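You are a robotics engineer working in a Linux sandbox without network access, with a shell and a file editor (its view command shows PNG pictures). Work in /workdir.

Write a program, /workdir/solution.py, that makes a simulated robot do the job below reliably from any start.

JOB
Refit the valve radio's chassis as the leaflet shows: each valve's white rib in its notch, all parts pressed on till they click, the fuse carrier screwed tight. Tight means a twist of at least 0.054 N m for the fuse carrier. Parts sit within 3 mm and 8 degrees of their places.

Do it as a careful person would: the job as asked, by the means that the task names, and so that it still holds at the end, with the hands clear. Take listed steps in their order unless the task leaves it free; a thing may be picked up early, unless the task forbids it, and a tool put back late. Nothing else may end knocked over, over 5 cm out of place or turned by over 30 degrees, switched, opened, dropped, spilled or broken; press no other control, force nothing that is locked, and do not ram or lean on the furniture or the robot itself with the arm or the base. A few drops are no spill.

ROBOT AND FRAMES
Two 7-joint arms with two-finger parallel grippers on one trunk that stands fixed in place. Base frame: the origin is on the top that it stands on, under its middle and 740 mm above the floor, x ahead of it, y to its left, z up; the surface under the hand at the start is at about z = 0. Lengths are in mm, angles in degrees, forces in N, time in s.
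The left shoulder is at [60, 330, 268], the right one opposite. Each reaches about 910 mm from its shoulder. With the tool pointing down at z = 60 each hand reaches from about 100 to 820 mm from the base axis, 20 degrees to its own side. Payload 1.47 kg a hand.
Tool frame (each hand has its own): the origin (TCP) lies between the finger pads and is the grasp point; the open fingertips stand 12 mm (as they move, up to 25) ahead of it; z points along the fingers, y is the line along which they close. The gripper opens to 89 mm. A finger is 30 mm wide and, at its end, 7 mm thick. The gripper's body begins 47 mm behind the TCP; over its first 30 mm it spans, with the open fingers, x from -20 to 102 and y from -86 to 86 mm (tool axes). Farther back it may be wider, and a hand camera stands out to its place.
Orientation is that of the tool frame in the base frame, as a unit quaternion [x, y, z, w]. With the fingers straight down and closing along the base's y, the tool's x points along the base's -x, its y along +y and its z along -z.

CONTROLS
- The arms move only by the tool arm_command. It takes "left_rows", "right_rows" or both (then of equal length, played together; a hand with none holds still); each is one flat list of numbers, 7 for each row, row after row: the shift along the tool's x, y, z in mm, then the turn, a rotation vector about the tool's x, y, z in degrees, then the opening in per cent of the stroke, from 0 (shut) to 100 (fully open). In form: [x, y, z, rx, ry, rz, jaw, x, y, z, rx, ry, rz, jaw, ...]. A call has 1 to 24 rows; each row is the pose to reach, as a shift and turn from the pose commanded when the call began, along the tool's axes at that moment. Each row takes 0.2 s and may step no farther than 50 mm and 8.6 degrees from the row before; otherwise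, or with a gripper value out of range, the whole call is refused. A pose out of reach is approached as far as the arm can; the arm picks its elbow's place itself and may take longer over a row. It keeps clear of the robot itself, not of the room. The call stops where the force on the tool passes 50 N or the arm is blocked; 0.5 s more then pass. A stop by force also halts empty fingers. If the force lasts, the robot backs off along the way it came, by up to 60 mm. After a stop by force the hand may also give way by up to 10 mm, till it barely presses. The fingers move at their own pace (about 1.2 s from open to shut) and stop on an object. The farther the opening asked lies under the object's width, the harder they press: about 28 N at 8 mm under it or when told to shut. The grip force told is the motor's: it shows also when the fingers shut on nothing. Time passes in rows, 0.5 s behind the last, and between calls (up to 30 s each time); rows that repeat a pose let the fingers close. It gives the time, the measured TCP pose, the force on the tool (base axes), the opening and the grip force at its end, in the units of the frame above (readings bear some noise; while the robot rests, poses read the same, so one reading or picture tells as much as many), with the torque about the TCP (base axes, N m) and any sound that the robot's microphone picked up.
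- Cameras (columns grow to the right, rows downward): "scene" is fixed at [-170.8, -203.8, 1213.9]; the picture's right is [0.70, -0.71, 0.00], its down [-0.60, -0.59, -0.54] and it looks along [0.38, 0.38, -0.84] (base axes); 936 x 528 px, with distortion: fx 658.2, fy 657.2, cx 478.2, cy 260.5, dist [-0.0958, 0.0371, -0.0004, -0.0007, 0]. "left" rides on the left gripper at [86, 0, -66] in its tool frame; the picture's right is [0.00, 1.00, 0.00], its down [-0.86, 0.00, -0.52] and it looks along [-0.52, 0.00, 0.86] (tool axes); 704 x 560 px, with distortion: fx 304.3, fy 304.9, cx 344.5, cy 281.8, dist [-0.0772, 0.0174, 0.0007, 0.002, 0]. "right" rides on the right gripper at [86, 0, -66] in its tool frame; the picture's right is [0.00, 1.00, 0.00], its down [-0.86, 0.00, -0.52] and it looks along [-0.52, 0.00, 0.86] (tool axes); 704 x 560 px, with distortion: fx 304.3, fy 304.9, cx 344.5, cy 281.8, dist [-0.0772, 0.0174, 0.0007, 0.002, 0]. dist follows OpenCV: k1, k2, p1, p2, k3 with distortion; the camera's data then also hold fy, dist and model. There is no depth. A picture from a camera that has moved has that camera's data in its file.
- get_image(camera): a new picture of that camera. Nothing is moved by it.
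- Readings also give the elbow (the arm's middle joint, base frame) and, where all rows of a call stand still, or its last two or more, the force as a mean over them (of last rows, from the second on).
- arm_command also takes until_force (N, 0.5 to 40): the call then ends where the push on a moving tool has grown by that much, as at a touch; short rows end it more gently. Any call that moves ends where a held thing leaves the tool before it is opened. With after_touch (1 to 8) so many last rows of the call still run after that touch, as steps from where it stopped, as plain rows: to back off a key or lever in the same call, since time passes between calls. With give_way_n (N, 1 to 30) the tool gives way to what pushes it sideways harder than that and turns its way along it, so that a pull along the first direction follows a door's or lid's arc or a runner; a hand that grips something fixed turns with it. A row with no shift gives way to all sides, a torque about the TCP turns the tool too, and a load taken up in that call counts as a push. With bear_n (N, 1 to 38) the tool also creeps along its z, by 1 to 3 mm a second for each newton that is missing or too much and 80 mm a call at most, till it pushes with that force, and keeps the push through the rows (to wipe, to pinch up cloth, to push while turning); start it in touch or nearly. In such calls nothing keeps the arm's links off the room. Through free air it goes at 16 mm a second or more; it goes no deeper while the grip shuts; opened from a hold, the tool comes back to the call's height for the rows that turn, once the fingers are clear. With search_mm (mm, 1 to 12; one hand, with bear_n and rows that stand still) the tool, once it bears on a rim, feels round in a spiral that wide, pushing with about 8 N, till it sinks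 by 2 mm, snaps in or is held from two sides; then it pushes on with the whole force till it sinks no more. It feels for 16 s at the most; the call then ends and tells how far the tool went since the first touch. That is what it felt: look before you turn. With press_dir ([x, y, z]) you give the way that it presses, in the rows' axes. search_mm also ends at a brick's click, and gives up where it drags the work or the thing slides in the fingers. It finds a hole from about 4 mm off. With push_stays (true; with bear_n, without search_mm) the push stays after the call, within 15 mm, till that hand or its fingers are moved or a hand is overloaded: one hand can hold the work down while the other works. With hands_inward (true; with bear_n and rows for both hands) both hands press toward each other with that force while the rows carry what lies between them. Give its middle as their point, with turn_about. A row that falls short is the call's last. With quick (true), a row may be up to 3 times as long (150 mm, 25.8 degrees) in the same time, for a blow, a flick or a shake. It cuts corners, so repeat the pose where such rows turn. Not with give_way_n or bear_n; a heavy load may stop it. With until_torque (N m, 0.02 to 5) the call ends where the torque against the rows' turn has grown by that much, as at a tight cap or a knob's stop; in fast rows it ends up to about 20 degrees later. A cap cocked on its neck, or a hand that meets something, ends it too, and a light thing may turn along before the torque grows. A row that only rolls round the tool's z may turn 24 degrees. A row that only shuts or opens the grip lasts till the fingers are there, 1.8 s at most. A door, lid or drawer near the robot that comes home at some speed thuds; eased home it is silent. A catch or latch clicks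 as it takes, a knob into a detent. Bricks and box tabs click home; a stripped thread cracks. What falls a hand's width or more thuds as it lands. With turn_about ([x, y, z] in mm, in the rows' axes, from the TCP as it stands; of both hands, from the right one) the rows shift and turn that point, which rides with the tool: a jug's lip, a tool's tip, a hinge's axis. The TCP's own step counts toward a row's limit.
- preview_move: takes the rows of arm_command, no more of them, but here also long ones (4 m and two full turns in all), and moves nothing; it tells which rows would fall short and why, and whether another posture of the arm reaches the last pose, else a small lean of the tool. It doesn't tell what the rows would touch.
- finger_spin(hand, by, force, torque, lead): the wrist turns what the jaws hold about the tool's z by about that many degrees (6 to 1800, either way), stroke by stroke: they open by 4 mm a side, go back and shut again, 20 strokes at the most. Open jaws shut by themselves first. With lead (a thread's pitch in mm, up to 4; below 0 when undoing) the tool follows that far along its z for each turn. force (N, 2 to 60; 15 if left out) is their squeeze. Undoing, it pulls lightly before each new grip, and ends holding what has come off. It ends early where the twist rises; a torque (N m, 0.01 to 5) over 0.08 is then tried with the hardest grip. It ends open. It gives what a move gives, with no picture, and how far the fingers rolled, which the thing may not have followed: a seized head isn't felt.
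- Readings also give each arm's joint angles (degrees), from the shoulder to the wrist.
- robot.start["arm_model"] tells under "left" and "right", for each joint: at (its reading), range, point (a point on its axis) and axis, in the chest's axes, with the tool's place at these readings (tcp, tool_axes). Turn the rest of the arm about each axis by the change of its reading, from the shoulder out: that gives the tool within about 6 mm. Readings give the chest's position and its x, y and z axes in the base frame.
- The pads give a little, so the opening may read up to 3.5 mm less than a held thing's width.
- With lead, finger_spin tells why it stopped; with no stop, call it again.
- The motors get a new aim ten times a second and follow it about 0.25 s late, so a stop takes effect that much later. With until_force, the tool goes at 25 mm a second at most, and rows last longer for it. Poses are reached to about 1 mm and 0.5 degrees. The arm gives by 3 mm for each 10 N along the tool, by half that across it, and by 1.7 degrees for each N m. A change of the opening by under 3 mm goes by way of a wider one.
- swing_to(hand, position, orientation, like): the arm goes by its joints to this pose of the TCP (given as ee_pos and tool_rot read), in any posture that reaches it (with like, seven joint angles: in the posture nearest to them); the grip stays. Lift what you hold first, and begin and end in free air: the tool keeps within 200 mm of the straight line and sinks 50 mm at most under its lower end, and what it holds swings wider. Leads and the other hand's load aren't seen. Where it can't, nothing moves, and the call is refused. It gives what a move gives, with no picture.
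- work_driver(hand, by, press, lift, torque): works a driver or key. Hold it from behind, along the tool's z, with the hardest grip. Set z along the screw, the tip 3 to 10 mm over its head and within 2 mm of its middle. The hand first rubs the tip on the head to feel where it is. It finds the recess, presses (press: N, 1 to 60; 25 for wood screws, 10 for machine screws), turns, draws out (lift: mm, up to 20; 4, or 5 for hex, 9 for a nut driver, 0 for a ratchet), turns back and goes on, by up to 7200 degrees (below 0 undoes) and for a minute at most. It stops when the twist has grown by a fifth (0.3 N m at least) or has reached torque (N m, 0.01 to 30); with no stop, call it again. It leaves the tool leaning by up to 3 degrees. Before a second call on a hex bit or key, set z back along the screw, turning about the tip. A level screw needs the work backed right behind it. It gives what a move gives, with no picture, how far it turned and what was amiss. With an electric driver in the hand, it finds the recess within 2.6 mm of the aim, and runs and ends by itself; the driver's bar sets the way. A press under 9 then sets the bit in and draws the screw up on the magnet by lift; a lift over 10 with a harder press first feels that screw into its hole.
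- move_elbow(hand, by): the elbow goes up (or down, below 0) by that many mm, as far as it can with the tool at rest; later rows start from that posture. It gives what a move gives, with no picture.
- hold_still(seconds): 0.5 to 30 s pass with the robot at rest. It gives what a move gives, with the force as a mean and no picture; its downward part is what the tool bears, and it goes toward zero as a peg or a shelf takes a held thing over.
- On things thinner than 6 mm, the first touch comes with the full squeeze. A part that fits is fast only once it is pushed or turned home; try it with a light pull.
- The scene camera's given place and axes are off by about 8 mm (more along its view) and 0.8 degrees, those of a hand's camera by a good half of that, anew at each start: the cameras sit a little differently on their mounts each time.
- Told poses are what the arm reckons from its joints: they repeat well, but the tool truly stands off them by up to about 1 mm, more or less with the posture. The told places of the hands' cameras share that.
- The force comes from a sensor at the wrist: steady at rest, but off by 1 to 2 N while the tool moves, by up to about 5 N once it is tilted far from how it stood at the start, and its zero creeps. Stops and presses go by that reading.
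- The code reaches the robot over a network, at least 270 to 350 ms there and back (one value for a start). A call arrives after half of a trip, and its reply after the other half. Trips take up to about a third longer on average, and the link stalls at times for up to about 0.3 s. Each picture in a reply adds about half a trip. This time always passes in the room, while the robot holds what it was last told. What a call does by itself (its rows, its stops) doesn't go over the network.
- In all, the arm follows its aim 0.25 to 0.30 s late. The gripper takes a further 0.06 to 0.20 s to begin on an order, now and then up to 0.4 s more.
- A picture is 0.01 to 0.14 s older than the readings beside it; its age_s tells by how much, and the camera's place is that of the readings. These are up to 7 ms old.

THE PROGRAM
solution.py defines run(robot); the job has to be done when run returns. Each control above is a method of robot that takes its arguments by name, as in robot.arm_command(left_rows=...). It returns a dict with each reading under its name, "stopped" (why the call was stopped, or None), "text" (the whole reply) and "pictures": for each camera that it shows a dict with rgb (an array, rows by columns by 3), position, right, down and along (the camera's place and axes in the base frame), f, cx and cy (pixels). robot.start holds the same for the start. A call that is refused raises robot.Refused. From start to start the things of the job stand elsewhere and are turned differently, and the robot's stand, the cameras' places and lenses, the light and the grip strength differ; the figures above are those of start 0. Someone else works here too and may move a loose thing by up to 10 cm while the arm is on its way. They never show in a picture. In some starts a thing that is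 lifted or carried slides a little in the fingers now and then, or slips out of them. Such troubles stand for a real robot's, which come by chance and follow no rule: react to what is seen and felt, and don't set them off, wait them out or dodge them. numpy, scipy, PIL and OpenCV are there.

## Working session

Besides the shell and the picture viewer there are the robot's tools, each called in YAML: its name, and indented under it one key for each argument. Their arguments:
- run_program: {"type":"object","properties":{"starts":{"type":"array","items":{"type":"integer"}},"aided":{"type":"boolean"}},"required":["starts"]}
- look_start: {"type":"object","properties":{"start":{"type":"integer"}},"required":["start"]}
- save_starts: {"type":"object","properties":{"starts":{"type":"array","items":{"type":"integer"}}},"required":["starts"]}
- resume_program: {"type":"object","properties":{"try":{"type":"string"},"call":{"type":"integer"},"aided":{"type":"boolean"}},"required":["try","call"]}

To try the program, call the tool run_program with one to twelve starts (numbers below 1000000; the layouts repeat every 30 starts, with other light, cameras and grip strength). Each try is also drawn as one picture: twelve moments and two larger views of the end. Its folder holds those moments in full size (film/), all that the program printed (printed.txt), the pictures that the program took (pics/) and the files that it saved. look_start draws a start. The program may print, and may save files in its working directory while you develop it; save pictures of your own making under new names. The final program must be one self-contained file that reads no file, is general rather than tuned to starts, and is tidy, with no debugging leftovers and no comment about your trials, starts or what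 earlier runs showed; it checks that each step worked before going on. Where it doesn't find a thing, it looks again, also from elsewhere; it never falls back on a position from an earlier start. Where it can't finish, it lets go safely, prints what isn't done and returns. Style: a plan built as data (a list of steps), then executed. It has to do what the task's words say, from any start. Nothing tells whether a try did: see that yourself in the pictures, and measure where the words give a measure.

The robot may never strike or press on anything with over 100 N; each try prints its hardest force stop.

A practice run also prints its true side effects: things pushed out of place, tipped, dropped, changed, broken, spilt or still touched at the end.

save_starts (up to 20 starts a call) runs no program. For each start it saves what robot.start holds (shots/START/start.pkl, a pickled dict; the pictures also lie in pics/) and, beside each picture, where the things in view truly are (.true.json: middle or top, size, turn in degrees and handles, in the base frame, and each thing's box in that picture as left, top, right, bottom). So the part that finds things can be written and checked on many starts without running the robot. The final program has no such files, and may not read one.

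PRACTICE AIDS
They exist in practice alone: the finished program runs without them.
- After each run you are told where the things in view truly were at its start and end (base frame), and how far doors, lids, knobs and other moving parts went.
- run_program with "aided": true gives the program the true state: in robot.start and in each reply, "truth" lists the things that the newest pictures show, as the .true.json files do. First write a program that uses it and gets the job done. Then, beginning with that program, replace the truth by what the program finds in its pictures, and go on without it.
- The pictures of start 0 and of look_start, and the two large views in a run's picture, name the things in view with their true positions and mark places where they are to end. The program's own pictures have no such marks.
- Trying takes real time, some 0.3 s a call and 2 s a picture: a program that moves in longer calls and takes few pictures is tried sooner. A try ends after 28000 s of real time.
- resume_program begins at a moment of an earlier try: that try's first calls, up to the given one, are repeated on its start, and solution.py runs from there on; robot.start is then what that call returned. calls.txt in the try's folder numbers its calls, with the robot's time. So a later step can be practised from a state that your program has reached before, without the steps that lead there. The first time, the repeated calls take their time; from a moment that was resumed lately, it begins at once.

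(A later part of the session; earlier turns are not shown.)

run_program:
  starts: [408,404,416,417,390,392,396,400,410,413]
  aided: false

```text
start 408: the program ran to its end; ended at 1126 s after 519 calls; force stops 0; side effects: none; picture: runs/036_start408/film.png
truly, at the start (base frame, mm): radio chassis middle [280.0, 298.0, 48.0], turned -92.0 degrees; red valve middle [332.0, 525.0, 38.0], turned 7.0 degrees; screening can middle [311.0, 62.0, 32.0], turned -11.0 degrees; gold valve middle [90.0, 512.0, 38.0], turned -114.0 degrees; screening can middle [14.0, 156.0, 32.0], turned 34.0 degrees; blue valve middle [380.0, 776.0, 38.0], turned -2.0 degrees; screening can middle [331.0, -39.0, 32.0], turned -4.0 degrees; square filter can middle [409.0, 52.0, 26.0], turned -137.0 degrees; square filter can middle [559.0, 17.0, 26.0], turned 10.0 degrees; black valve middle [207.0, 595.0, 48.0], turned -42.0 degrees; silver valve middle [479.0, 754.0, 46.0], turned -149.0 degrees; orange capacitor middle [236.0, 60.0, 29.0], turned -156.0 degrees; orange capacitor middle [267.0, -92.0, 29.0], turned 33.0 degrees; fuse carrier middle [296.0, 569.0, 14.0], turned 70.0 degrees; white voltage link middle [215.0, -10.0, 12.0], turned 22.0 degrees; green wave coil middle [415.0, 514.0, 18.0], turned 141.0 degrees
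truly, at the end (base frame, mm): radio chassis middle [278.0, 299.0, 48.0], turned -92.0 degrees; red valve middle [294.0, 433.0, 83.0], turned -91.0 degrees; screening can middle [294.0, 433.0, 77.0], turned 32.0 degrees; gold valve middle [291.0, 313.0, 83.0], turned -90.0 degrees; screening can middle [291.0, 313.0, 77.0], turned 151.0 degrees; blue valve middle [287.0, 194.0, 83.0], turned -91.0 degrees; screening can middle [287.0, 193.0, 77.0], turned -21.0 degrees; square filter can middle [289.0, 253.0, 71.0], turned -92.0 degrees; square filter can middle [293.0, 373.0, 71.0], turned 88.0 degrees; black valve middle [357.0, 431.0, 93.0], turned -96.0 degrees; silver valve middle [356.0, 369.0, 91.0], turned -92.0 degrees; orange capacitor middle [354.0, 309.0, 75.0], turned -98.0 degrees; orange capacitor middle [353.0, 252.0, 75.0], turned 76.0 degrees; fuse carrier middle [350.0, 151.0, 97.0], turned -64.0 degrees; white voltage link middle [351.0, 188.0, 95.0], turned 88.0 degrees; yellow wave coil middle [220.0, 404.0, 63.0], turned -46.0 degrees
trouble: things round the square filter can are not as they were
20 of 20 parts are fitted

start 404: the program ran to its end; ended at 1435 s after 635 calls; force stops 0; side effects: none; picture: runs/036_start404/film.png
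truly, at the start (base frame, mm): radio chassis middle [368.0, 459.0, 48.0], turned 91.0 degrees; red valve middle [317.0, 888.0, 38.0], turned -145.0 degrees; screening can middle [339.0, 122.0, 32.0], turned 12.0 degrees; gold valve middle [419.0, 734.0, 38.0], turned -122.0 degrees; screening can middle [95.0, 175.0, 32.0], turned -12.0 degrees; blue valve middle [376.0, 669.0, 38.0], turned -2.0 degrees; screening can middle [159.0, 34.0, 32.0], turned -12.0 degrees; square filter can middle [214.0, 358.0, 26.0], turned 179.0 degrees; square filter can middle [237.0, 79.0, 26.0], turned 9.0 degrees; black valve middle [144.0, 540.0, 48.0], turned -121.0 degrees; silver valve middle [51.0, 538.0, 46.0], turned -27.0 degrees; orange capacitor middle [480.0, 95.0, 29.0], turned 145.0 degrees; orange capacitor middle [185.0, 227.0, 29.0], turned 147.0 degrees; fuse carrier middle [145.0, 611.0, 14.0], turned -88.0 degrees; white voltage link middle [351.0, 57.0, 12.0], turned 25.0 degrees; green wave coil middle [175.0, 913.0, 18.0], turned 56.0 degrees
truly, at the end (base frame, mm): radio chassis middle [368.0, 459.0, 48.0], turned 91.0 degrees; red valve middle [359.0, 324.0, 83.0], turned 92.0 degrees; screening can middle [356.0, 443.0, 77.0], turned 106.0 degrees; gold valve middle [356.0, 443.0, 83.0], turned 91.0 degrees; screening can middle [359.0, 324.0, 77.0], turned -89.0 degrees; blue valve middle [354.0, 563.0, 83.0], turned 96.0 degrees; screening can middle [353.0, 563.0, 77.0], turned 169.0 degrees; square filter can middle [357.0, 383.0, 71.0], turned -178.0 degrees; square filter can middle [355.0, 503.0, 71.0], turned 91.0 degrees; black valve middle [296.0, 322.0, 93.0], turned 91.0 degrees; silver valve middle [294.0, 385.0, 91.0], turned 91.0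 degrees; orange capacitor middle [292.0, 445.0, 75.0], turned -124.0 degrees; orange capacitor middle [292.0, 502.0, 75.0], turned -138.0 degrees; fuse carrier middle [288.0, 603.0, 97.0], turned -129.0 degrees; white voltage link middle [289.0, 566.0, 95.0], turned 91.0 degrees; green wave coil middle [433.0, 312.0, 63.0], turned 28.0 degrees
trouble: the hand does not get down to the brown knob
trouble: the valve under the can has come loose
20 of 20 parts are fitted

start 416: the program ran to its end; ended at 1026 s after 449 calls; force stops 0; side effects: none; picture: runs/036_start416/film.png
truly, at the start (base frame, mm): radio chassis middle [363.0, 461.0, 48.0], turned -89.0 degrees; red valve middle [229.0, 873.0, 38.0], turned -55.0 degrees; screening can middle [440.0, 94.0, 32.0], turned 174.0 degrees; gold valve middle [274.0, 685.0, 38.0], turned -18.0 degrees; screening can middle [124.0, 128.0, 32.0], turned 126.0 degrees; blue valve middle [565.0, 892.0, 38.0], turned -147.0 degrees; screening can middle [644.0, 146.0, 32.0], turned -105.0 degrees; square filter can middle [278.0, 105.0, 26.0], turned 14.0 degrees; square filter can middle [347.0, 92.0, 26.0], turned -47.0 degrees; black valve middle [435.0, 785.0, 48.0], turned 89.0 degrees; silver valve middle [245.0, 752.0, 46.0], turned -126.0 degrees; orange capacitor middle [260.0, 168.0, 29.0], turned 56.0 degrees; orange capacitor middle [437.0, 205.0, 29.0], turned -98.0 degrees; fuse carrier middle [573.0, 775.0, 14.0], turned 156.0 degrees; white voltage link middle [228.0, 41.0, 12.0], turned 21.0 degrees; green wave coil middle [154.0, 436.0, 18.0], turned -61.0 degrees
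truly, at the end (base frame, mm): radio chassis middle [362.0, 461.0, 48.0], turned -89.0 degrees; red valve middle [371.0, 596.0, 83.0], turned -88.0 degrees; screening can middle [372.0, 596.0, 77.0], turned -167.0 degrees; gold valve middle [374.0, 476.0, 83.0], turned -87.0 degrees; screening can middle [374.0, 476.0, 77.0], turned 142.0 degrees; blue valve middle [376.0, 356.0, 83.0], turned -89.0 degrees; screening can middle [376.0, 356.0, 77.0], turned -44.0 degrees; square filter can middle [373.0, 536.0, 71.0], turned 91.0 degrees; square filter can middle [375.0, 416.0, 71.0], turned 1.0 degrees; black valve middle [435.0, 598.0, 93.0], turned -90.0 degrees; silver valve middle [436.0, 535.0, 91.0], turned -89.0 degrees; orange capacitor middle [437.0, 419.0, 75.0], turned 58.0 degrees; orange capacitor middle [436.0, 476.0, 75.0], turned -38.0 degrees; fuse carrier middle [441.0, 317.0, 97.0], turned 131.0 degrees; white voltage link middle [440.0, 354.0, 95.0], turned 91.0 degrees; green wave coil middle [297.0, 608.0, 63.0], turned -74.0 degrees
trouble: the purple coil is not seen where it was
20 of 20 parts are fitted

start 417: the program ran to its end; ended at 1187 s after 546 calls; force stops 0; side effects: none; picture: runs/036_start417/film.png
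truly, at the start (base frame, mm): radio chassis middle [340.0, 50.0, 48.0], turned -90.0 degrees; red valve middle [180.0, 227.0, 38.0], turned 105.0 degrees; screening can middle [468.0, -252.0, 32.0], turned 66.0 degrees; gold valve middle [413.0, 283.0, 38.0], turned 21.0 degrees; screening can middle [272.0, -354.0, 32.0], turned -1.0 degrees; blue valve middle [294.0, 497.0, 38.0], turned 142.0 degrees; screening can middle [624.0, -361.0, 32.0], turned 157.0 degrees; square filter can middle [148.0, 54.0, 26.0], turned -28.0 degrees; square filter can middle [532.0, -239.0, 26.0], turned -46.0 degrees; black valve middle [129.0, 158.0, 48.0], turned -31.0 degrees; silver valve middle [306.0, 308.0, 46.0], turned -59.0 degrees; orange capacitor middle [252.0, -292.0, 29.0], turned -96.0 degrees; orange capacitor middle [328.0, -254.0, 29.0], turned -177.0 degrees; white voltage link middle [589.0, -273.0, 12.0], turned 176.0 degrees; green wave coil middle [195.0, 151.0, 18.0], turned -14.0 degrees; yellow wave coil middle [466.0, 360.0, 18.0], turned -74.0 degrees
truly, at the end (base frame, mm): radio chassis middle [339.0, 50.0, 48.0], turned -90.0 degrees; red valve middle [350.0, 185.0, 83.0], turned -89.0 degrees; screening can middle [351.0, 185.0, 77.0], turned 156.0 degrees; gold valve middle [351.0, 65.0, 83.0], turned -89.0 degrees; screening can middle [351.0, 65.0, 77.0], turned 134.0 degrees; blue valve middle [351.0, -55.0, 83.0], turned -88.0 degrees; screening can middle [351.0, -55.0, 77.0], turned -128.0 degrees; square filter can middle [351.0, 125.0, 71.0], turned -90.0 degrees; square filter can middle [351.0, 5.0, 71.0], turned 0.0 degrees; black valve middle [414.0, 185.0, 93.0], turned -88.0 degrees; silver valve middle [414.0, 122.0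, 91.0], turned -90.0 degrees; orange capacitor middle [414.0, 5.0, 75.0], turned -95.0 degrees; orange capacitor middle [413.0, 62.0, 75.0], turned 169.0 degrees; fuse carrier middle [415.0, -96.0, 97.0], turned -39.0 degrees; white voltage link middle [415.0, -59.0, 95.0], turned -90.0 degrees; green wave coil middle [277.0, 198.0, 63.0], turned 16.0 degrees
trouble: things round the square filter can are not as they were
20 of 20 parts are fitted

start 390: the program ran to its end; ended at 688 s after 324 calls; force stops 0; side effects: none; picture: runs/036_start390/film.png
truly, at the start (base frame, mm): radio chassis middle [332.0, 370.0, 48.0], turned -90.0 degrees; red valve middle [134.0, 658.0, 38.0], turned 126.0 degrees; screening can middle [585.0, 52.0, 32.0], turned -170.0 degrees; gold valve middle [237.0, 633.0, 38.0], turned 68.0 degrees; screening can middle [343.0, 63.0, 32.0], turned 115.0 degrees; blue valve middle [65.0, 724.0, 38.0], turned 176.0 degrees; screening can middle [209.0, -1.0, 32.0], turned -3.0 degrees; square filter can middle [484.0, 89.0, 26.0], turned 36.0 degrees; square filter can middle [196.0, 108.0, 26.0], turned 114.0 degrees; black valve middle [502.0, 616.0, 48.0], turned -62.0 degrees; silver valve middle [472.0, 854.0, 46.0], turned 46.0 degrees; orange capacitor middle [462.0, 30.0, 29.0], turned -27.0 degrees; orange capacitor middle [278.0, 106.0, 29.0], turned 20.0 degrees; fuse carrier middle [63.0, 556.0, 14.0], turned 177.0 degrees; white voltage link middle [482.0, 186.0, 12.0], turned -59.0 degrees; green wave coil middle [290.0, 627.0, 18.0], turned -11.0 degrees
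truly, at the end (base frame, mm): radio chassis middle [332.0, 370.0, 48.0], turned -90.0 degrees; red valve middle [134.0, 658.0, 38.0], turned 126.0 degrees; screening can middle [585.0, 52.0, 32.0], turned -170.0 degrees; screening can middle [343.0, 63.0, 32.0], turned 115.0 degrees; blue valve middle [65.0, 724.0, 38.0], turned 176.0 degrees; screening can middle [209.0, -1.0, 32.0], turned -3.0 degrees; square filter can middle [484.0, 89.0, 26.0], turned 36.0 degrees; square filter can middle [196.0, 108.0, 26.0], turned 114.0 degrees; black valve middle [502.0, 616.0, 48.0], turned -62.0 degrees; orange capacitor middle [462.0, 30.0, 29.0], turned -27.0 degrees; orange capacitor middle [278.0, 106.0, 29.0], turned 20.0 degrees; fuse carrier middle [409.0, 224.0, 97.0], turned 61.0 degrees; white voltage link middle [469.0, 277.0, 12.0], turned -71.0 degrees; purple wave coil middle [270.0, 427.0, 63.0], turned -110.0 degrees; brown knob middle [252.0, 364.0, 58.0], turned 178.0 degrees; brown knob middle [253.0, 300.0, 58.0], turned 78.0 degrees
trouble: the white voltage link is not seen where it was
trouble: things round the white voltage link are not as they were
trouble: things round the white voltage link are not as they were
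trouble: things round the white voltage link are not as they were
trouble: things round the white voltage link are not as they were
trouble: things round the white voltage link are not as they were
trouble: things round the white voltage link are not as they were
trouble: things round the white voltage link are not as they were
trouble: things round the white voltage link are not as they were
trouble: things round the white voltage link are not as they were
trouble: things round the white voltage link are not as they were
trouble: things round the white voltage link are not as they were
trouble: things round the white voltage link are not as they were
trouble: things round the white voltage link are not as they were
trouble: things round the white voltage link are not as they were
trouble: things round the white voltage link are not as they were
trouble: things round the white voltage link are not as they were
trouble: things round the white voltage link are not as they were
trouble: things round the white voltage link are not as they were
trouble: things round the white voltage link are not as they were
trouble: things round the white voltage link are not as they were
trouble: things round the white voltage link are not as they were
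not done: the white voltage link at (109, 76) on the chassis
not done: the orange capacitor at (-12, 75) on the chassis
not done: the orange capacitor at (45, 75) on the chassis
not done: the square filter can at (-75, 12) on the chassis
not done: the square filter can at (45, 12) on the chassis
not done: the blue valve at (105, 12) on the chassis
not done: the gold valve at (-15, 12) on the chassis
not done: the red valve at (-135, 12) on the chassis
not done: the silver valve at (-72, 75) on the chassis
not done: the black valve at (-135, 75) on the chassis
not done: the screening can at (-135, 12) on the chassis
not done: the screening can at (-15, 12) on the chassis
not done: the screening can at (105, 12) on the chassis
7 of 20 parts are fitted

start 392: the program ran to its end; ended at 1320 s after 625 calls; force stops 0; side effects: none; picture: runs/036_start392/film.png
truly, at the start (base frame, mm): radio chassis middle [340.0, 150.0, 48.0], turned -90.0 degrees; red valve middle [454.0, 438.0, 38.0], turned 111.0 degrees; screening can middle [421.0, -182.0, 32.0], turned 22.0 degrees; gold valve middle [475.0, 173.0, 38.0], turned 91.0 degrees; screening can middle [136.0, -137.0, 32.0], turned 38.0 degrees; blue valve middle [331.0, 457.0, 38.0], turned 81.0 degrees; screening can middle [410.0, -72.0, 32.0], turned -6.0 degrees; square filter can middle [354.0, -208.0, 26.0], turned -51.0 degrees; square filter can middle [255.0, -71.0, 26.0], turned -136.0 degrees; black valve middle [237.0, 650.0, 48.0], turned 169.0 degrees; silver valve middle [554.0, 577.0, 46.0], turned 36.0 degrees; orange capacitor middle [426.0, -270.0, 29.0], turned -7.0 degrees; orange capacitor middle [358.0, -143.0, 29.0], turned 175.0 degrees; fuse carrier middle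 [178.0, 345.0, 14.0], turned 76.0 degrees; white voltage link middle [578.0, -14.0, 12.0], turned -165.0 degrees; green wave coil middle [225.0, 365.0, 18.0], turned 51.0 degrees
truly, at the end (base frame, mm): radio chassis middle [339.0, 151.0, 48.0], turned -90.0 degrees; red valve middle [351.0, 286.0, 83.0], turned -88.0 degrees; screening can middle [351.0, 286.0, 77.0], turned 112.0 degrees; gold valve middle [351.0, 166.0, 83.0], turned -89.0 degrees; screening can middle [351.0, 166.0, 77.0], turned 114.0 degrees; blue valve middle [351.0, 46.0, 83.0], turned -89.0 degrees; screening can middle [351.0, 46.0, 77.0], turned 40.0 degrees; square filter can middle [351.0, 106.0, 71.0], turned 0.0 degrees; square filter can middle [351.0, 226.0, 71.0], turned -90.0 degrees; black valve middle [414.0, 286.0, 93.0], turned -92.0 degrees; silver valve middle [414.0, 223.0, 91.0], turned -90.0 degrees; orange capacitor middle [414.0, 107.0, 75.0], turned -21.0 degrees; orange capacitor middle [415.0, 164.0, 75.0], turned -126.0 degrees; fuse carrier middle [415.0, 5.0, 97.0], turned 109.0 degrees; white voltage link middle [415.0, 42.0, 95.0], turned -90.0 degrees; green wave coil middle [277.0, 299.0, 63.0], turned 36.0 degrees
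20 of 20 parts are fitted

start 396: the program ran to its end; ended at 1165 s after 519 calls; force stops 0; side effects: none; picture: runs/036_start396/film.png
truly, at the start (base frame, mm): radio chassis middle [340.0, 50.0, 48.0], turned -90.0 degrees; red valve middle [118.0, 104.0, 38.0], turned 102.0 degrees; screening can middle [457.0, -234.0, 32.0], turned -100.0 degrees; gold valve middle [312.0, 296.0, 38.0], turned 141.0 degrees; screening can middle [306.0, -319.0, 32.0], turned -96.0 degrees; blue valve middle [373.0, 298.0, 38.0], turned 56.0 degrees; screening can middle [344.0, -185.0, 32.0], turned -105.0 degrees; square filter can middle [158.0, -227.0, 26.0], turned 171.0 degrees; square filter can middle [105.0, -125.0, 26.0], turned -2.0 degrees; black valve middle [105.0, 214.0, 48.0], turned -179.0 degrees; silver valve middle [289.0, 483.0, 46.0], turned 82.0 degrees; orange capacitor middle [190.0, -3.0, 29.0], turned 157.0 degrees; orange capacitor middle [135.0, -41.0, 29.0], turned -80.0 degrees; fuse carrier middle [266.0, 534.0, 14.0], turned 91.0 degrees; white voltage link middle [503.0, -301.0, 12.0], turned -142.0 degrees; green wave coil middle [520.0, 407.0, 18.0], turned -93.0 degrees
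truly, at the end (base frame, mm): radio chassis middle [339.0, 50.0, 48.0], turned -90.0 degrees; red valve middle [350.0, 185.0, 83.0], turned -90.0 degrees; screening can middle [351.0, 185.0, 77.0], turned -25.0 degrees; gold valve middle [351.0, 65.0, 83.0], turned -90.0 degrees; screening can middle [351.0, 65.0, 77.0], turned 10.0 degrees; blue valve middle [351.0, -55.0, 83.0], turned -89.0 degrees; screening can middle [351.0, -55.0, 77.0], turned -105.0 degrees; square filter can middle [351.0, 5.0, 71.0], turned 90.0 degrees; square filter can middle [351.0, 125.0, 71.0], turned 0.0 degrees; black valve middle [414.0, 185.0, 93.0], turned -89.0 degrees; silver valve middle [414.0, 122.0, 91.0], turned -89.0 degrees; orange capacitor middle [414.0, 62.0, 75.0], turned 172.0 degrees; orange capacitor middle [414.0, 6.0, 75.0], turned -81.0 degrees; fuse carrier middle [415.0, -96.0, 97.0], turned 33.0 degrees; white voltage link middle [415.0, -59.0, 95.0], turned -90.0 degrees; green wave coil middle [277.0, 198.0, 63.0], turned -167.0 degrees
trouble: the purple coil is not seen where it was
trouble: things round the white voltage link are not as they were
trouble: things round the white voltage link are not as they were
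20 of 20 parts are fitted

start 400: the program ran to its end; ended at 751 s after 304 calls; force stops 0; side effects: none; picture: runs/036_start400/film.png
truly, at the start (base frame, mm): radio chassis middle [301.0, 253.0, 48.0], turned 81.0 degrees; red valve middle [135.0, 487.0, 38.0], turned -175.0 degrees; screening can middle [466.0, -188.0, 32.0], turned -35.0 degrees; gold valve middle [194.0, 538.0, 38.0], turned 10.0 degrees; screening can middle [388.0, -33.0, 32.0], turned -107.0 degrees; blue valve middle [361.0, 519.0, 38.0], turned -10.0 degrees; screening can middle [254.0, -91.0, 32.0], turned 141.0 degrees; square filter can middle [146.0, 30.0, 26.0], turned -3.0 degrees; square filter can middle [387.0, -153.0, 26.0], turned -176.0 degrees; black valve middle [42.0, 503.0, 48.0], turned -26.0 degrees; silver valve middle [269.0, 593.0, 46.0], turned 62.0 degrees; orange capacitor middle [326.0, -7.0, 29.0], turned -51.0 degrees; orange capacitor middle [207.0, 14.0, 29.0], turned -50.0 degrees; fuse carrier middle [513.0, 459.0, 14.0], turned -34.0 degrees; white voltage link middle [430.0, 20.0, 12.0], turned -68.0 degrees; green wave coil middle [68.0, 173.0, 18.0], turned -57.0 degrees
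truly, at the end (base frame, mm): radio chassis middle [301.0, 253.0, 48.0], turned 81.0 degrees; red valve middle [135.0, 487.0, 38.0], turned -175.0 degrees; screening can middle [466.0, -188.0, 32.0], turned -35.0 degrees; gold valve middle [194.0, 538.0, 38.0], turned 10.0 degrees; screening can middle [388.0, -33.0, 32.0], turned -107.0 degrees; blue valve middle [361.0, 519.0, 38.0], turned -10.0 degrees; screening can middle [254.0, -91.0, 32.0], turned 141.0 degrees; square filter can middle [146.0, 30.0, 26.0], turned -3.0 degrees; square filter can middle [387.0, -153.0, 26.0], turned -176.0 degrees; black valve middle [42.0, 503.0, 48.0], turned -26.0 degrees; silver valve middle [269.0, 593.0, 46.0], turned 62.0 degrees; orange capacitor middle [326.0, -7.0, 29.0], turned -51.0 degrees; orange capacitor middle [207.0, 14.0, 29.0], turned -50.0 degrees; fuse carrier middle [513.0, 459.0, 14.0], turned -34.0 degrees; white voltage link middle [430.0, 20.0, 12.0], turned -68.0 degrees; green wave coil middle [68.0, 173.0, 18.0], turned -57.0 degrees
trouble: the hand does not get down to the purple coil
trouble: the hand does not get down to the purple coil
trouble: the hand does not get down to the purple coil
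trouble: the hand does not get down to the purple coil
trouble: the hand does not get down to the purple coil
trouble: things round the purple coil are not as they were
trouble: the hand does not get down to the purple coil
trouble: the hand does not get down to the purple coil
trouble: the hand does not get down to the purple coil
trouble: things round the purple coil are not as they were
trouble: the hand does not get down to the purple coil
trouble: the hand does not get down to the purple coil
trouble: things round the purple coil are not as they were
trouble: the hand does not get down to the purple coil
trouble: things round the purple coil are not as they were
trouble: the hand does not get down to the purple coil
trouble: the hand does not get down to the purple coil
trouble: the hand does not get down to the purple coil
trouble: the hand does not get down to the purple coil
trouble: the hand does not get down to the purple coil
trouble: the hand does not get down to the purple coil
trouble: the hand does not get down to the purple coil
not done: the purple coil at (-58, -62) on the chassis
not done: the yellow coil at (-103, -62) on the chassis
not done: the green coil at (-148, -62) on the chassis
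not done: the fuse carrier at (146, 76) on the chassis
not done: the white voltage link at (109, 76) on the chassis
not done: the orange capacitor at (-12, 75) on the chassis
not done: the orange capacitor at (45, 75) on the chassis
not done: the square filter can at (-75, 12) on the chassis
not done: the square filter can at (45, 12) on the chassis
not done: the blue valve at (105, 12) on the chassis
not done: the gold valve at (-15, 12) on the chassis
not done: the red valve at (-135, 12) on the chassis
not done: the silver valve at (-72, 75) on the chassis
not done: the black valve at (-135, 75) on the chassis
not done: the screening can at (-135, 12) on the chassis
not done: the screening can at (-15, 12) on the chassis
not done: the screening can at (105, 12) on the chassis
3 of 20 parts are fitted

start 410: the program ran to its end; ended at 1280 s after 564 calls; force stops 0; side effects: none; picture: runs/036_start410/film.png
truly, at the start (base frame, mm): radio chassis middle [340.0, -50.0, 48.0], turned -90.0 degrees; red valve middle [532.0, 323.0, 38.0], turned -119.0 degrees; screening can middle [277.0, -302.0, 32.0], turned -11.0 degrees; gold valve middle [383.0, 264.0, 38.0], turned -174.0 degrees; screening can middle [615.0, -345.0, 32.0], turned -134.0 degrees; blue valve middle [541.0, 236.0, 38.0], turned 46.0 degrees; screening can middle [497.0, -330.0, 32.0], turned -147.0 degrees; square filter can middle [484.0, -459.0, 26.0], turned 124.0 degrees; square filter can middle [479.0, -178.0, 26.0], turned -86.0 degrees; black valve middle [408.0, 202.0, 48.0], turned 26.0 degrees; silver valve middle [404.0, 462.0, 46.0], turned 11.0 degrees; orange capacitor middle [330.0, -386.0, 29.0], turned 123.0 degrees; orange capacitor middle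 [172.0, -135.0, 29.0], turned -177.0 degrees; fuse carrier middle [339.0, 357.0, 14.0], turned -77.0 degrees; white voltage link middle [200.0, -331.0, 12.0], turned 17.0 degrees; green wave coil middle [349.0, 168.0, 18.0], turned -93.0 degrees
truly, at the end (base frame, mm): radio chassis middle [339.0, -50.0, 48.0], turned -90.0 degrees; red valve middle [351.0, 85.0, 83.0], turned -92.0 degrees; screening can middle [351.0, 85.0, 77.0], turned 94.0 degrees; gold valve middle [350.0, -35.0, 83.0], turned -91.0 degrees; screening can middle [351.0, -35.0, 77.0], turned -89.0 degrees; blue valve middle [350.0, -155.0, 83.0], turned -87.0 degrees; screening can middle [351.0, -155.0, 77.0], turned -119.0 degrees; square filter can middle [351.0, 25.0, 71.0], turned 180.0 degrees; square filter can middle [351.0, -95.0, 71.0], turned -90.0 degrees; black valve middle [414.0, 85.0, 93.0], turned -89.0 degrees; silver valve middle [414.0, 22.0, 91.0], turned -93.0 degrees; orange capacitor middle [414.0, -94.0, 75.0], turned 138.0 degrees; orange capacitor middle [413.0, -38.0, 75.0], turned 123.0 degrees; fuse carrier middle [415.0, -196.0, 97.0], turned 152.0 degrees; white voltage link middle [415.0, -159.0, 95.0], turned 90.0 degrees; green wave coil middle [277.0, 98.0, 63.0], turned -92.0 degrees
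trouble: things round the brown knob are not as they were
trouble: things round the white voltage link are not as they were
trouble: things round the white voltage link are not as they were
trouble: the square filter can is not seen where it was
trouble: things round the blue valve are not as they were
trouble: the silver valve does not click home
20 of 20 parts are fitted

start 413: the program ran to its end; ended at 1142 s after 522 calls; force stops 0; side effects: none; picture: runs/036_start413/film.png
truly, at the start (base frame, mm): radio chassis middle [340.0, 250.0, 48.0], turned -90.0 degrees; red valve middle [504.0, 494.0, 38.0], turned 107.0 degrees; screening can middle [87.0, 54.0, 32.0], turned 122.0 degrees; gold valve middle [195.0, 494.0, 38.0], turned 122.0 degrees; screening can middle [503.0, -24.0, 32.0], turned 174.0 degrees; blue valve middle [291.0, 551.0, 38.0], turned -99.0 degrees; screening can middle [408.0, -135.0, 32.0], turned 85.0 degrees; square filter can middle [190.0, 171.0, 26.0], turned -136.0 degrees; square filter can middle [304.0, -3.0, 26.0], turned 104.0 degrees; silver valve middle [268.0, 496.0, 46.0], turned 2.0 degrees; orange capacitor middle [590.0, -37.0, 29.0], turned 14.0 degrees; orange capacitor middle [182.0, -30.0, 29.0], turned -166.0 degrees; white voltage link middle [376.0, 33.0, 12.0], turned 47.0 degrees; yellow wave coil middle [507.0, 577.0, 18.0], turned -74.0 degrees; purple wave coil middle [415.0, 524.0, 18.0], turned -26.0 degrees; brown knob middle [318.0, -81.0, 10.0], turned -130.0 degrees
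truly, at the end (base frame, mm): radio chassis middle [339.0, 250.0, 48.0], turned -90.0 degrees; red valve middle [351.0, 385.0, 83.0], turned -90.0 degrees; screening can middle [351.0, 385.0, 77.0], turned -118.0 degrees; gold valve middle [351.0, 265.0, 83.0], turned -92.0 degrees; screening can middle [351.0, 265.0, 77.0], turned -97.0 degrees; blue valve middle [351.0, 145.0, 83.0], turned -87.0 degrees; screening can middle [351.0, 145.0, 77.0], turned 129.0 degrees; square filter can middle [351.0, 205.0, 71.0], turned -90.0 degrees; square filter can middle [351.0, 325.0, 71.0], turned -180.0 degrees; black valve middle [414.0, 385.0, 93.0], turned -89.0 degrees; silver valve middle [414.0, 322.0, 91.0], turned -90.0 degrees; orange capacitor middle [414.0, 263.0, 75.0], turned 0.0 degrees; orange capacitor middle [415.0, 207.0, 75.0], turned -76.0 degrees; fuse carrier middle [415.0, 104.0, 97.0], turned -160.0 degrees; white voltage link middle [415.0, 141.0, 95.0], turned 91.0 degrees; green wave coil middle [277.0, 398.0, 63.0], turned -96.0 degrees
trouble: the hand does not get down to the black valve
trouble: the hand does not get down to the black valve
trouble: the hand does not get down to the black valve
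trouble: the hand does not get down to the black valve
20 of 20 parts are fitted
```

```bash
cd /workdir; ls runs/036_start390 runs/036_start400; ls runs/036_start390/pics | tail -8; ls runs/036_start400/pics | tail -8; tail -42 runs/036_start390/calls.txt | cut -c1-260; echo; sed -n '130,175p' runs/036_start400/calls.txt | cut -c1-260
```

```text
runs/036_start390:
calls.txt
film
film.png
pics
printed.txt
solution.py

runs/036_start400:
calls.txt
film
film.png
pics
printed.txt
solution.py
358_left.json
358_left.png
363_left.json
363_left.png
365_left.json
365_left.png
369_left.json
369_left.png
335_left.json
335_left.png
337_left.json
337_left.png
343_left.json
343_left.png
345_left.json
345_left.png
283 615.6 s get_image
284 618.2 s swing_to
285 620.0 s arm_command
286 620.4 s get_image
287 623.9 s arm_command
288 624.3 s get_image
289 627.1 s arm_command
290 628.7 s swing_to
291 630.7 s arm_command
292 631.0 s get_image
293 633.2 s swing_to
294 635.2 s arm_command
295 635.5 s get_image
296 639.0 s arm_command
297 639.3 s get_image
298 642.3 s arm_command
299 643.9 s swing_to
300 645.6 s arm_command
301 646.0 s get_image
302 648.5 s swing_to
303 650.5 s arm_command
304 650.9 s get_image
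305 654.1 s arm_command
306 654.4 s get_image
307 657.2 s arm_command
308 659.2 s swing_to
309 661.0 s arm_command
310 661.4 s get_image
311 664.8 s arm_command
312 665.2 s get_image
313 668.1 s arm_command
314 670.3 s swing_to
315 672.0 s arm_command
316 672.3 s get_image
317 675.7 s arm_command
318 676.1 s get_image
319 678.9 s arm_command
320 680.7 s swing_to
321 682.5 s arm_command
322 682.9 s get_image
323 686.2 s swing_to
324 687.3 s swing_to

130 273.5 s swing_to
131 275.6 s swing_to
132 278.3 s swing_to
133 281.5 s swing_to
134 284.6 s arm_command
135 284.9 s get_image
136 288.4 s arm_command
137 288.7 s get_image
138 291.7 s arm_command
139 293.4 s arm_command
140 295.6 s arm_command
141 298.2 s swing_to
142 298.6 s get_image
143 303.2 s arm_command
144 305.8 s arm_command
145 307.6 s arm_command
146 309.5 s arm_command
147 309.8 s get_image
148 322.3 s swing_to
149 324.1 s arm_command
150 324.5 s get_image
151 328.0 s arm_command
152 328.3 s get_image
153 330.8 s arm_command
154 333.2 s arm_command
155 344.1 s swing_to
156 345.6 s arm_command
157 345.9 s get_image
158 349.4 s arm_command
159 349.7 s get_image
160 351.4 s arm_command
161 353.5 s arm_command
162 364.5 s swing_to
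163 365.9 s arm_command
164 366.3 s get_image
165 370.0 s arm_command
166 370.4 s get_image
167 372.5 s arm_command
168 374.8 s arm_command
169 383.5 s swing_to
170 384.9 s arm_command
171 385.3 s get_image
172 389.1 s arm_command
173 389.4 s get_image
174 391.6 s arm_command
175 393.7 s arm_command
```

View /workdir/runs/036_start390/film.png

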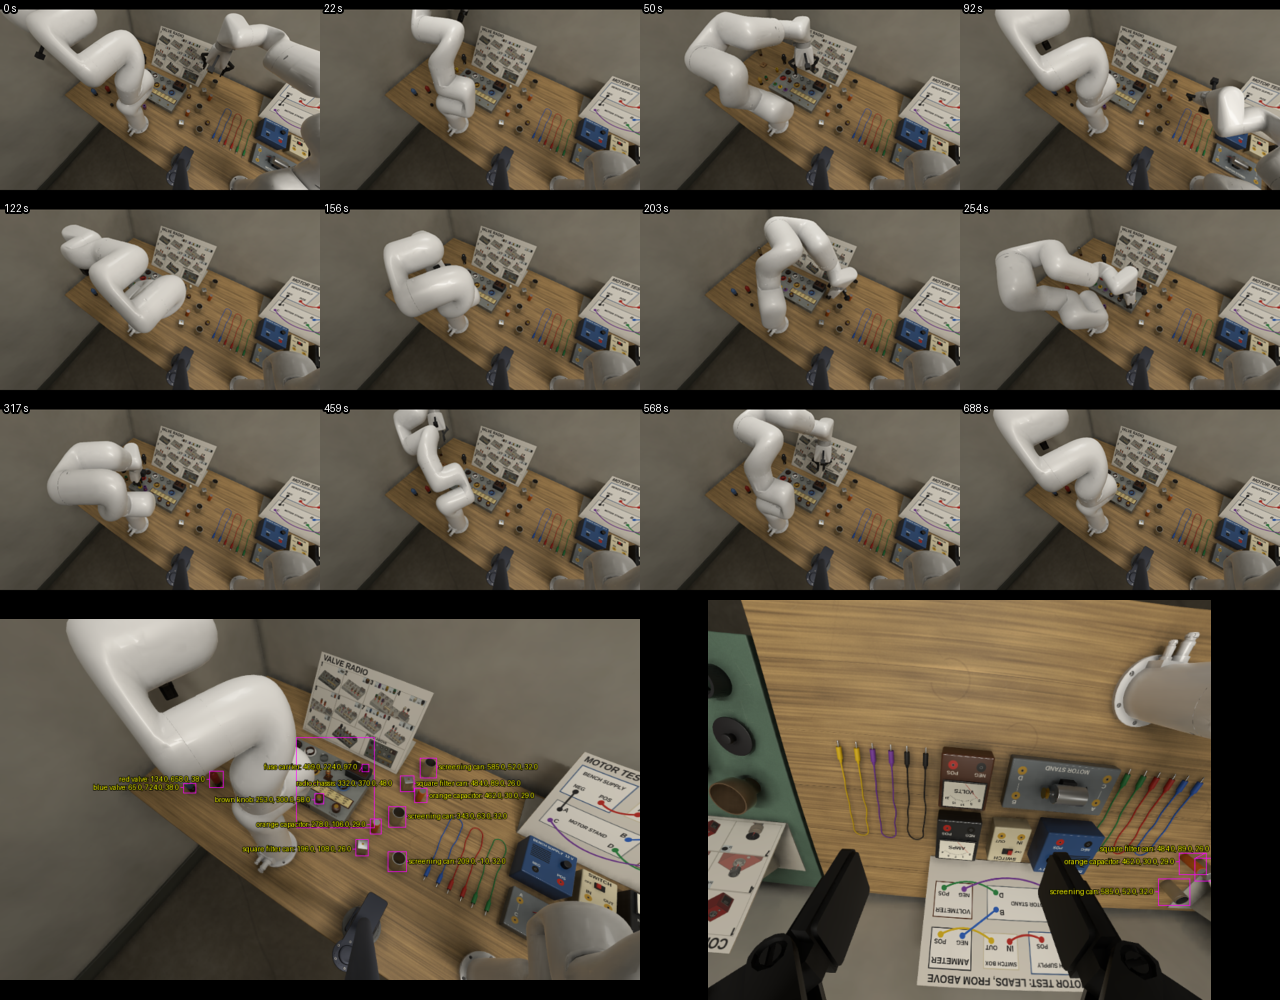

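View /workdir/runs/036_start400/film.png

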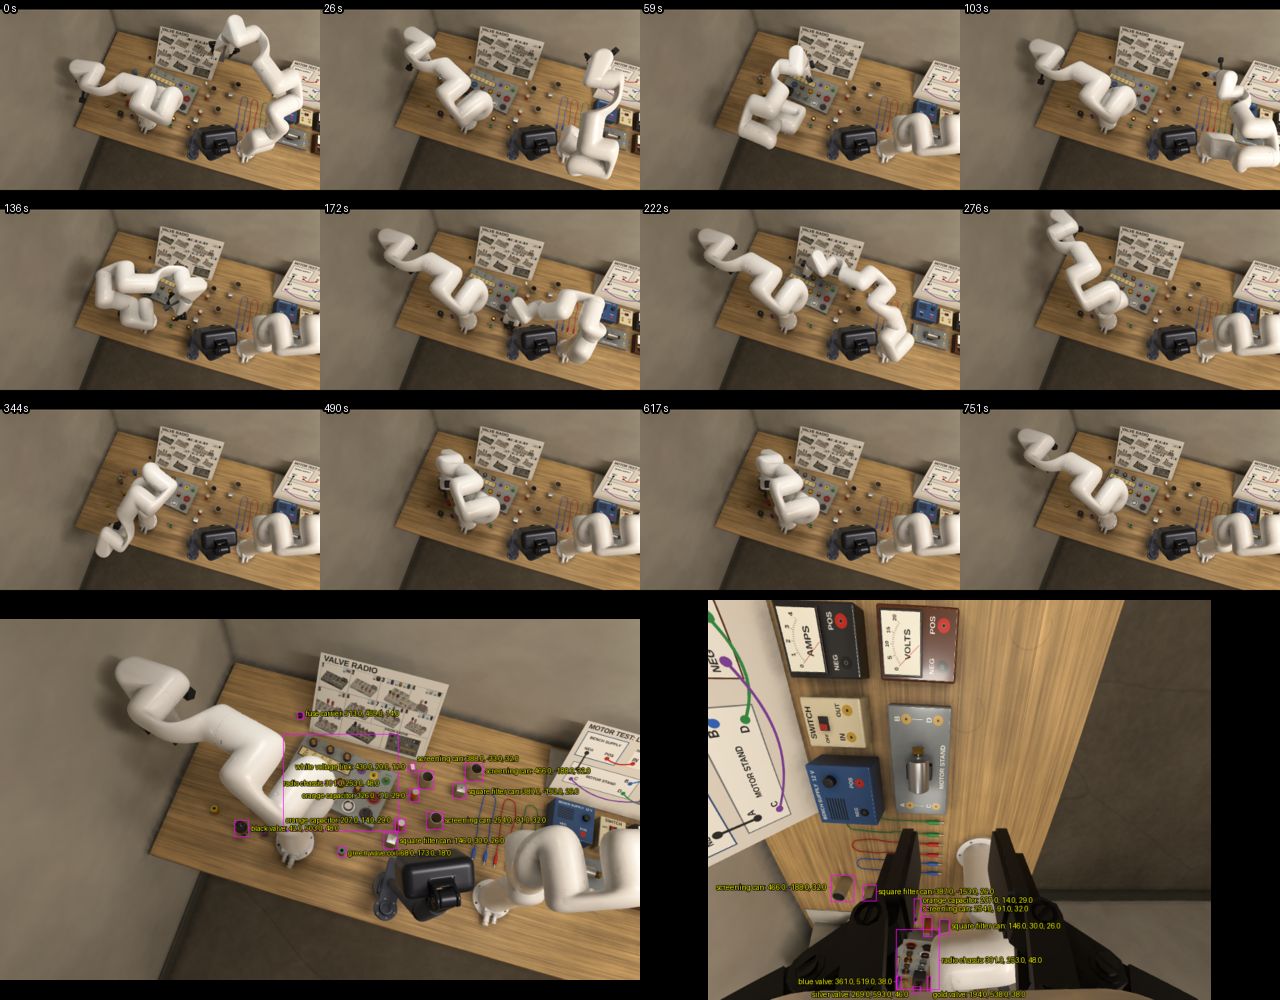

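```bash
cd /workdir; cat src/c_move.py; ls dev
```

```text
# ---------------------------------------------------------------- moving clear of the room

class Trouble(Exception):
    """A step did not go as planned."""


FELL_SHORT = "the arm fell short"
Prism = namedtuple("Prism", "x y half_x half_y yaw top rounding bottom lean")


def prism(centre, half, yaw, top, rounding=0.0, bottom=-1000.0, lean=0.0):
    """An obstacle whose footprint is a rectangle widened by a radius; it may lean along its own x."""
    return Prism(centre[0], centre[1], half[0], half[1], yaw, top, rounding, bottom, lean)


def prism_gaps(balls, prisms):
    """The distance of each ball from the nearest of the prisms."""
    x, y, half_x, half_y, yaw, top, rounding, bottom, lean = np.asarray(prisms, np.float32).T
    balls = balls.astype(np.float32)
    cos, sin = np.cos(np.radians(yaw)), np.sin(np.radians(yaw))
    dx, dy, z = balls[..., 0:1] - x, balls[..., 1:2] - y, balls[..., 2:3]
    a, b = (abs(dx * cos + dy * sin - lean * z) - half_x) / np.hypot(1, lean), abs(dy * cos - dx * sin) - half_y
    side, above = beyond(a, b) - rounding, np.maximum(z - top, bottom - z)
    return beyond(side, above).min(-1) - balls[..., 3]


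def beyond(a, b):
    """The distance from a corner, given those from its two faces."""
    return np.sqrt(np.maximum(a, 0) ** 2 + np.maximum(b, 0) ** 2) + np.minimum(np.maximum(a, b), 0)


def tool_gap(balls, prisms):
    """The room that a gripper has to spare among prisms on the table; its body wants more than its fingers."""
    gaps = np.minimum(prism_gaps(balls, prisms), balls[..., 2] - balls[..., 3])
    gaps[..., :len(BODY_BALLS)] -= 4
    return gaps.min(-1)


def posture_cost(joints):
    """How awkward a posture is: twisted, or near a joint's end."""
    room = np.minimum(joints - JOINT_LOW, JOINT_HIGH - joints)
    return 0.25 * abs(joints[..., 2]) + 0.25 * abs(joints[..., 4]) + np.maximum(15 - room, 0).sum(-1)


def off_shoulder(hand, position):
    """How far a point lies from the upright through a shoulder, where the arm's swings are erratic."""
    return length((position - SHOULDER[hand])[..., :2])


def swing_time(start, goal):
    return 1.5 + abs(goal - start).max(-1) / 55


class Arms:
    """Both arms: their last readings, straight moves, and swings that keep clear of the room."""

    def __init__(self, robot):
        self.robot = robot
        self.reply = robot.start
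        self.aim = {hand: self.pose(hand) for hand in HANDS}
        self.jaw = {hand: FULL_OPENING for hand in HANDS}
        self.load = {hand: np.zeros((0, 4)) for hand in HANDS}
        self.trail = {hand: [self.joints(hand)] for hand in HANDS}
        self.missed = {hand: deque(maxlen=8) for hand in HANDS}
        self.blocked = {hand: [] for hand in HANDS}
        self.sounds = []

    def pose(self, hand):
        return (np.array(self.reply[hand + "_ee_pos"], float),
                Rotation.from_quat(self.reply[hand + "_tool_rot"]).as_matrix())

    def joints(self, hand):
        return np.array(self.reply[hand + "_joint angles"], float)

    def opening(self, hand):
        return self.reply[hand + "_opening"]

    def balls(self, hand, joints=None, laden=True):
        """Balls that cover an arm with its gripper and load, as it stands or in another posture."""
        joints = self.joints(hand) if joints is None else joints
        gripper = np.r_[hand_balls(self.opening(hand)), self.load[hand][:None if laden else 0]]
        return np.concatenate([arm_balls(hand, joints), carry_balls(gripper, *tool_pose(hand, joints))], -2)

    def note(self, hand, reply):
        """Take in the reply to a move; each sound is kept with where the arm was before and after."""
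        before, self.reply = self.balls(hand), reply
        for sound in re.findall(r"\w+", " ".join(re.findall(r"heard: (.*)", reply["text"]))):
            self.sounds.append((sound, np.r_[before, self.balls(hand)]))
        return reply["stopped"]

    def astray(self, hand, shift, angle):
        (position, axes), (aimed_at, aimed_along) = self.pose(hand), self.aim[hand]
        return length(position - aimed_at) > shift or length(spin_of(axes.T @ aimed_along)) > angle

    def move(self, hand, position=None, axes=None, jaw=None, step=45.0, dwell=0, **options):
        """Go straight to a pose; returns why the move was stopped, or None."""
        self.jaw[hand] = self.jaw[hand] if jaw is None else min(max(jaw, 0.0), FULL_OPENING)
        position = self.aim[hand][0] if position is None else np.asarray(position, float)
        axes = self.aim[hand][1] if axes is None else axes
        while True:
            origin, frame = self.aim[hand]
            change = np.r_[(position - origin) @ frame, spin_of(frame.T @ axes)]
            count = max(1, math.ceil(max(length(change[:3]) / step, length(change[3:]) / 8) - 1e-6))
            done = min(count, 24 - dwell)
            rows = [float(value) for k in [*range(1, done + 1)] + [done] * dwell
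                    for value in (*(change * k / count), 100 * (self.jaw[hand] / FULL_OPENING))]
            stopped = self.note(hand, self.robot.arm_command(**{hand + "_rows": rows}, **options))
            change *= done / count
            self.aim[hand] = (origin + frame @ change[:3], frame @ spin(change[3:]))
            if not stopped and "bear_n" not in options and ("out of reach" in self.reply["text"] or self.astray(hand, 8, 4)):
                stopped = FELL_SHORT
                self.missed[hand].append(self.trail[hand][-1])
            if stopped or "bear_n" in options or self.astray(hand, 1.5, 0.7):
                self.aim[hand] = self.pose(hand)
            if stopped or done == count:
                return stopped

    @staticmethod
    def gaps(hand, joints, obstacles, gripper, others):
        """Room to spare in these postures: to the obstacles, within the arm, to the other arm."""
        arm, tool = arm_balls(hand, joints), carry_balls(gripper, *tool_pose(hand, joints))
        outer = np.minimum(prism_gaps(arm[..., 6:, :], obstacles).min(-1) - 10, tool_gap(tool, obstacles))
        return np.stack([outer, own_gap(arm, tool), ball_gap(np.concatenate([arm[..., 6:, :], tool], -2), others)], -1)

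    def waypoints(self, hand, ends, scatter):
        """The two ends of a swing, and postures that it may go by."""
        shifted = [glide(hand, ends, np.array(shift))[:, -1]
                   for shift in ((0, 0, 90), (0, 0, 200), (-60, -60, 50), (70, 0, 60))]
        nodes = shifted + [ends + (q1, 0, 0, 0, 0, 0, 0) for q1 in (-20, 20)]
        for share, (q2, q4) in itertools.product((0, 0.25, 0.5, 0.75, 1), ((-10, 115), (-25, 125), (5, 100))):
            q1, q7 = ((1 - share, share) @ ends)[[0, 6]]
            nodes.append([(q1, q2, 0, q4, 0, 180 - q4 - q2, q7)])
        nodes.append(((0.65, 0.35), (0.35, 0.65)) @ shifted[1])
        nodes.append([(*node[:6], q7) for node in shifted[1] for q7 in ends[:, 6]])
        nodes = np.concatenate([ends, self.trail[hand][-10:]] + nodes)
        if scatter:
            random = np.random.default_rng(scatter)
            nodes = np.r_[nodes, ends[np.arange(150) % 2] + random.normal(0, scatter, (150, 7))]
        tools = tool_pose(hand, nodes)[0]
        sound = (((nodes > JOINT_LOW + 2) & (nodes < JOINT_HIGH - 2)).all(-1)
                 & (tools[:, 2] < 520) & (off_shoulder(hand, tools) > 150))
        return np.r_[ends, nodes[2:][sound[2:]]]

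    def route(self, hand, goal, obstacles, barred=(), utmost=24, scatter=0):
        """Postures to swing through to the goal, or None; failing the plain ones, ever more scattered are tried."""
        others, gripper = self.balls(OTHER[hand]), np.r_[hand_balls(self.opening(hand)), self.load[hand]]
        nodes = self.waypoints(hand, np.array([self.joints(hand), goal]), scatter)
        wanted = np.array([20.0, 30, 45])
        spare = self.gaps(hand, nodes, obstacles, gripper, others)
        usable = [i for i in range(len(nodes)) if i < 2 or (spare[i] >= wanted - (scatter > 0) * 10).all()]

        def clear(i, j):
            if any(abs(nodes[i] - a).max() < 8 and abs(nodes[j] - b).max() < 8 for a, b in barred):
                return False
            share = np.linspace(0, 1, 4 + int(abs(nodes[j] - nodes[i]).max() / 4))[:, None]
            way = (1 - share) * nodes[i] + share * nodes[j]
            track = tool_pose(hand, way)[0]
            line = unit(track[-1] - track[0])
            along = ((track - track[0]) @ line).clip(0, length(track[-1] - track[0]))
            if (length(track - track[0] - along[:, None] * line).max() > 175
                    or track[:, 2].min() < min(track[0, 2], track[-1, 2]) - 38
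                    or off_shoulder(hand, track).min() < min(130, off_shoulder(hand, track[[0, -1]]).min() - 10)):
                return False
            need = np.minimum(wanted, np.minimum(spare[i] - 3 + 60 * share, spare[j] - 3 + 60 * (1 - share)))
            return (self.gaps(hand, way, obstacles, gripper, others) >= need).all()

        queue, reached = [(0.0, 0.0, (0,))], set()
        while queue:
            _, cost, path = heapq.heappop(queue)
            last = path[-1]
            if last in reached or (len(path) > 1 and not clear(path[-2], last)):
                continue
            if last == 1:
                return nodes[list(path[1:])]
            reached.add(last)
            for node in usable:
                if node not in reached:
                    total = cost + swing_time(nodes[last], nodes[node])
                    rest = 0 if node == 1 else swing_time(nodes[node], goal)
                    heapq.heappush(queue, (total + rest, total, path + (node,)))
        return self.route(hand, goal, obstacles, barred, utmost, scatter + 12) if scatter < utmost else None

    def legs(self, hand, goal, obstacles):
        """The stages of a straight swing: short ones near a wall or the robot, where a long one may bend."""
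        start, gripper = self.joints(hand), np.r_[hand_balls(self.opening(hand)), self.load[hand]]
        way = np.linspace(start, goal, 2 + int(abs(goal - start).max() / 15))
        spare = self.gaps(hand, way, [each for each in obstacles if each.top > 500], gripper, self.balls(OTHER[hand]))
        tight = (spare < (60, 45, 65)).any(-1)
        return way[1:][tight[:-1] | tight[1:] | np.r_[tight[2:], True]]

    def swing_straight(self, hand, goal, obstacles):
        start = self.joints(hand)
        for joints in self.legs(hand, goal, obstacles):
            position, axes = tool_pose(hand, joints)
            stopped = self.note(hand, self.robot.swing_to(
                hand=hand, position=position.tolist(), like=joints.tolist(),
                orientation=Rotation.from_matrix(axes).as_quat().tolist()))
            self.aim[hand] = self.pose(hand) if stopped else (position, axes)
            if stopped:
                self.blocked[hand] += [(start, goal), (self.joints(hand), goal)]
                self.missed[hand].append(goal)
                raise Trouble(f"the {hand} arm's swing was stopped: {stopped}")
        self.trail[hand].append(goal)

    def swing(self, hand, goal, obstacles, scatter=24):
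        """Bring an arm into a posture through free air; tells whether there was a way."""
        refused = []
        while len(refused) < 6 and sum(abs(end - goal).max() < 8 for _, end in refused) < 3:
            way = [] if abs(self.joints(hand) - goal).max() < 0.3 else self.route(
                hand, goal, obstacles, refused + self.blocked[hand], scatter)
            if way is None:
                break
            for joints in way:
                try:
                    self.swing_straight(hand, joints, obstacles)
                except self.robot.Refused:
                    refused.append((self.joints(hand), joints))
                    break
            else:
                return True
        self.missed[hand].append(goal)
        return False

    def settle(self, hand, positions, axes, obstacles, gripper, others, room=22, ranks=(0, 3, 7, 12, 20)):
        """For each pose the handiest clear posture and its cost (infinite: there is none)."""
        found = postures(hand, positions, axes)
        costs = np.nan_to_num(posture_cost(found) + 2 * swing_time(self.joints(hand), found), nan=np.inf)
        for missed in self.missed[hand]:
            costs += 150 * (abs(found - missed).max(-1) < 20)
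        order = np.argsort(costs, -1)[:, ranks]
        found, costs = np.take_along_axis(found, order[..., None], 1), np.take_along_axis(costs, order, 1)
        real = np.isfinite(costs)
        if real.any():
            spare = self.gaps(hand, found[real], obstacles, gripper, others)
            costs[real] += np.where((spare >= (room, 30, 45)).all(-1),
                                    np.maximum((22, 60, 80) - spare, 0) @ (1, 0.4, 0.2), np.inf)
        return found[np.arange(len(found)), costs.argmin(-1)], costs.min(-1)
ba.py
ba8.pkl
build.sh
cache
cal.pkl
core.py
drift.py
e1.py
e2.py
e3.py
e4.py
ed.py
ev.py
exp.sh
exp_head.py
fitc.py
fits.py
harness.py
held.py
kin.py
lab0.py
lab1.py
lab2.py
lab3.py
lab4.py
lab5.py
lab6.py
labels.py
lay.py
layouts.json
leaf.json
leaf.pkl
leaf.py
leaf2.py
lg.sh
lib0.py
m0.txt
m1.txt
mock0.py
mock1.py
net.py
orth.py
ov.py
packnet.py
parts.json
rec.py
replay.py
restore.py
room.json
rp.py
s1.py
t1.py
t10.py
t11.py
t12.py
t13.py
t14.py
t15.py
t16.py
t17.py
t18.py
t2.py
t20.py
t21.py
t22.py
t23.py
t24.py
t25.py
t26.py
t27.py
t28.py
t29.py
t3.py
t30.py
t31.py
t32.py
t33.py
t34.py
t35.py
t36.py
t37.py
t38.py
t39.pkl
t39.py
t4.py
t40.py
t41.py
t42.py
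t43.py
t5.py
t50.py
t51.py
t52.py
t53.py
t54.py
t55.py
t56.py
t57.py
t58.py
t59.py
t6.py
t60.py
t61.py
t62.py
t63.py
t64.py
t65.py
t66.py
t67.py
t68.py
t69.py
t7.py
t70.py
t71.py
t72.py
t73.py
t74.py
t75.py
t76.py
t77.py
t78.py
t79.py
t8.py
t80.py
t81.py
t82.py
t83.py
t84.py
t85.py
t86.py
t87.py
t88.py
t89.py
t9.py
t90.py
t91.py
t92.py
t93.py
t94.py
t95.py
t96.py
tracks.pkl
tracks2.pkl
vw.py
w1.pkl
w2.pkl
w3.pkl
w4.pkl
w5.pkl
x_black.py
x_data.py
x_knob.py
x_lay.py
x_lay2.py
x_topple.py
x_wall.py
x_wall2.py
```

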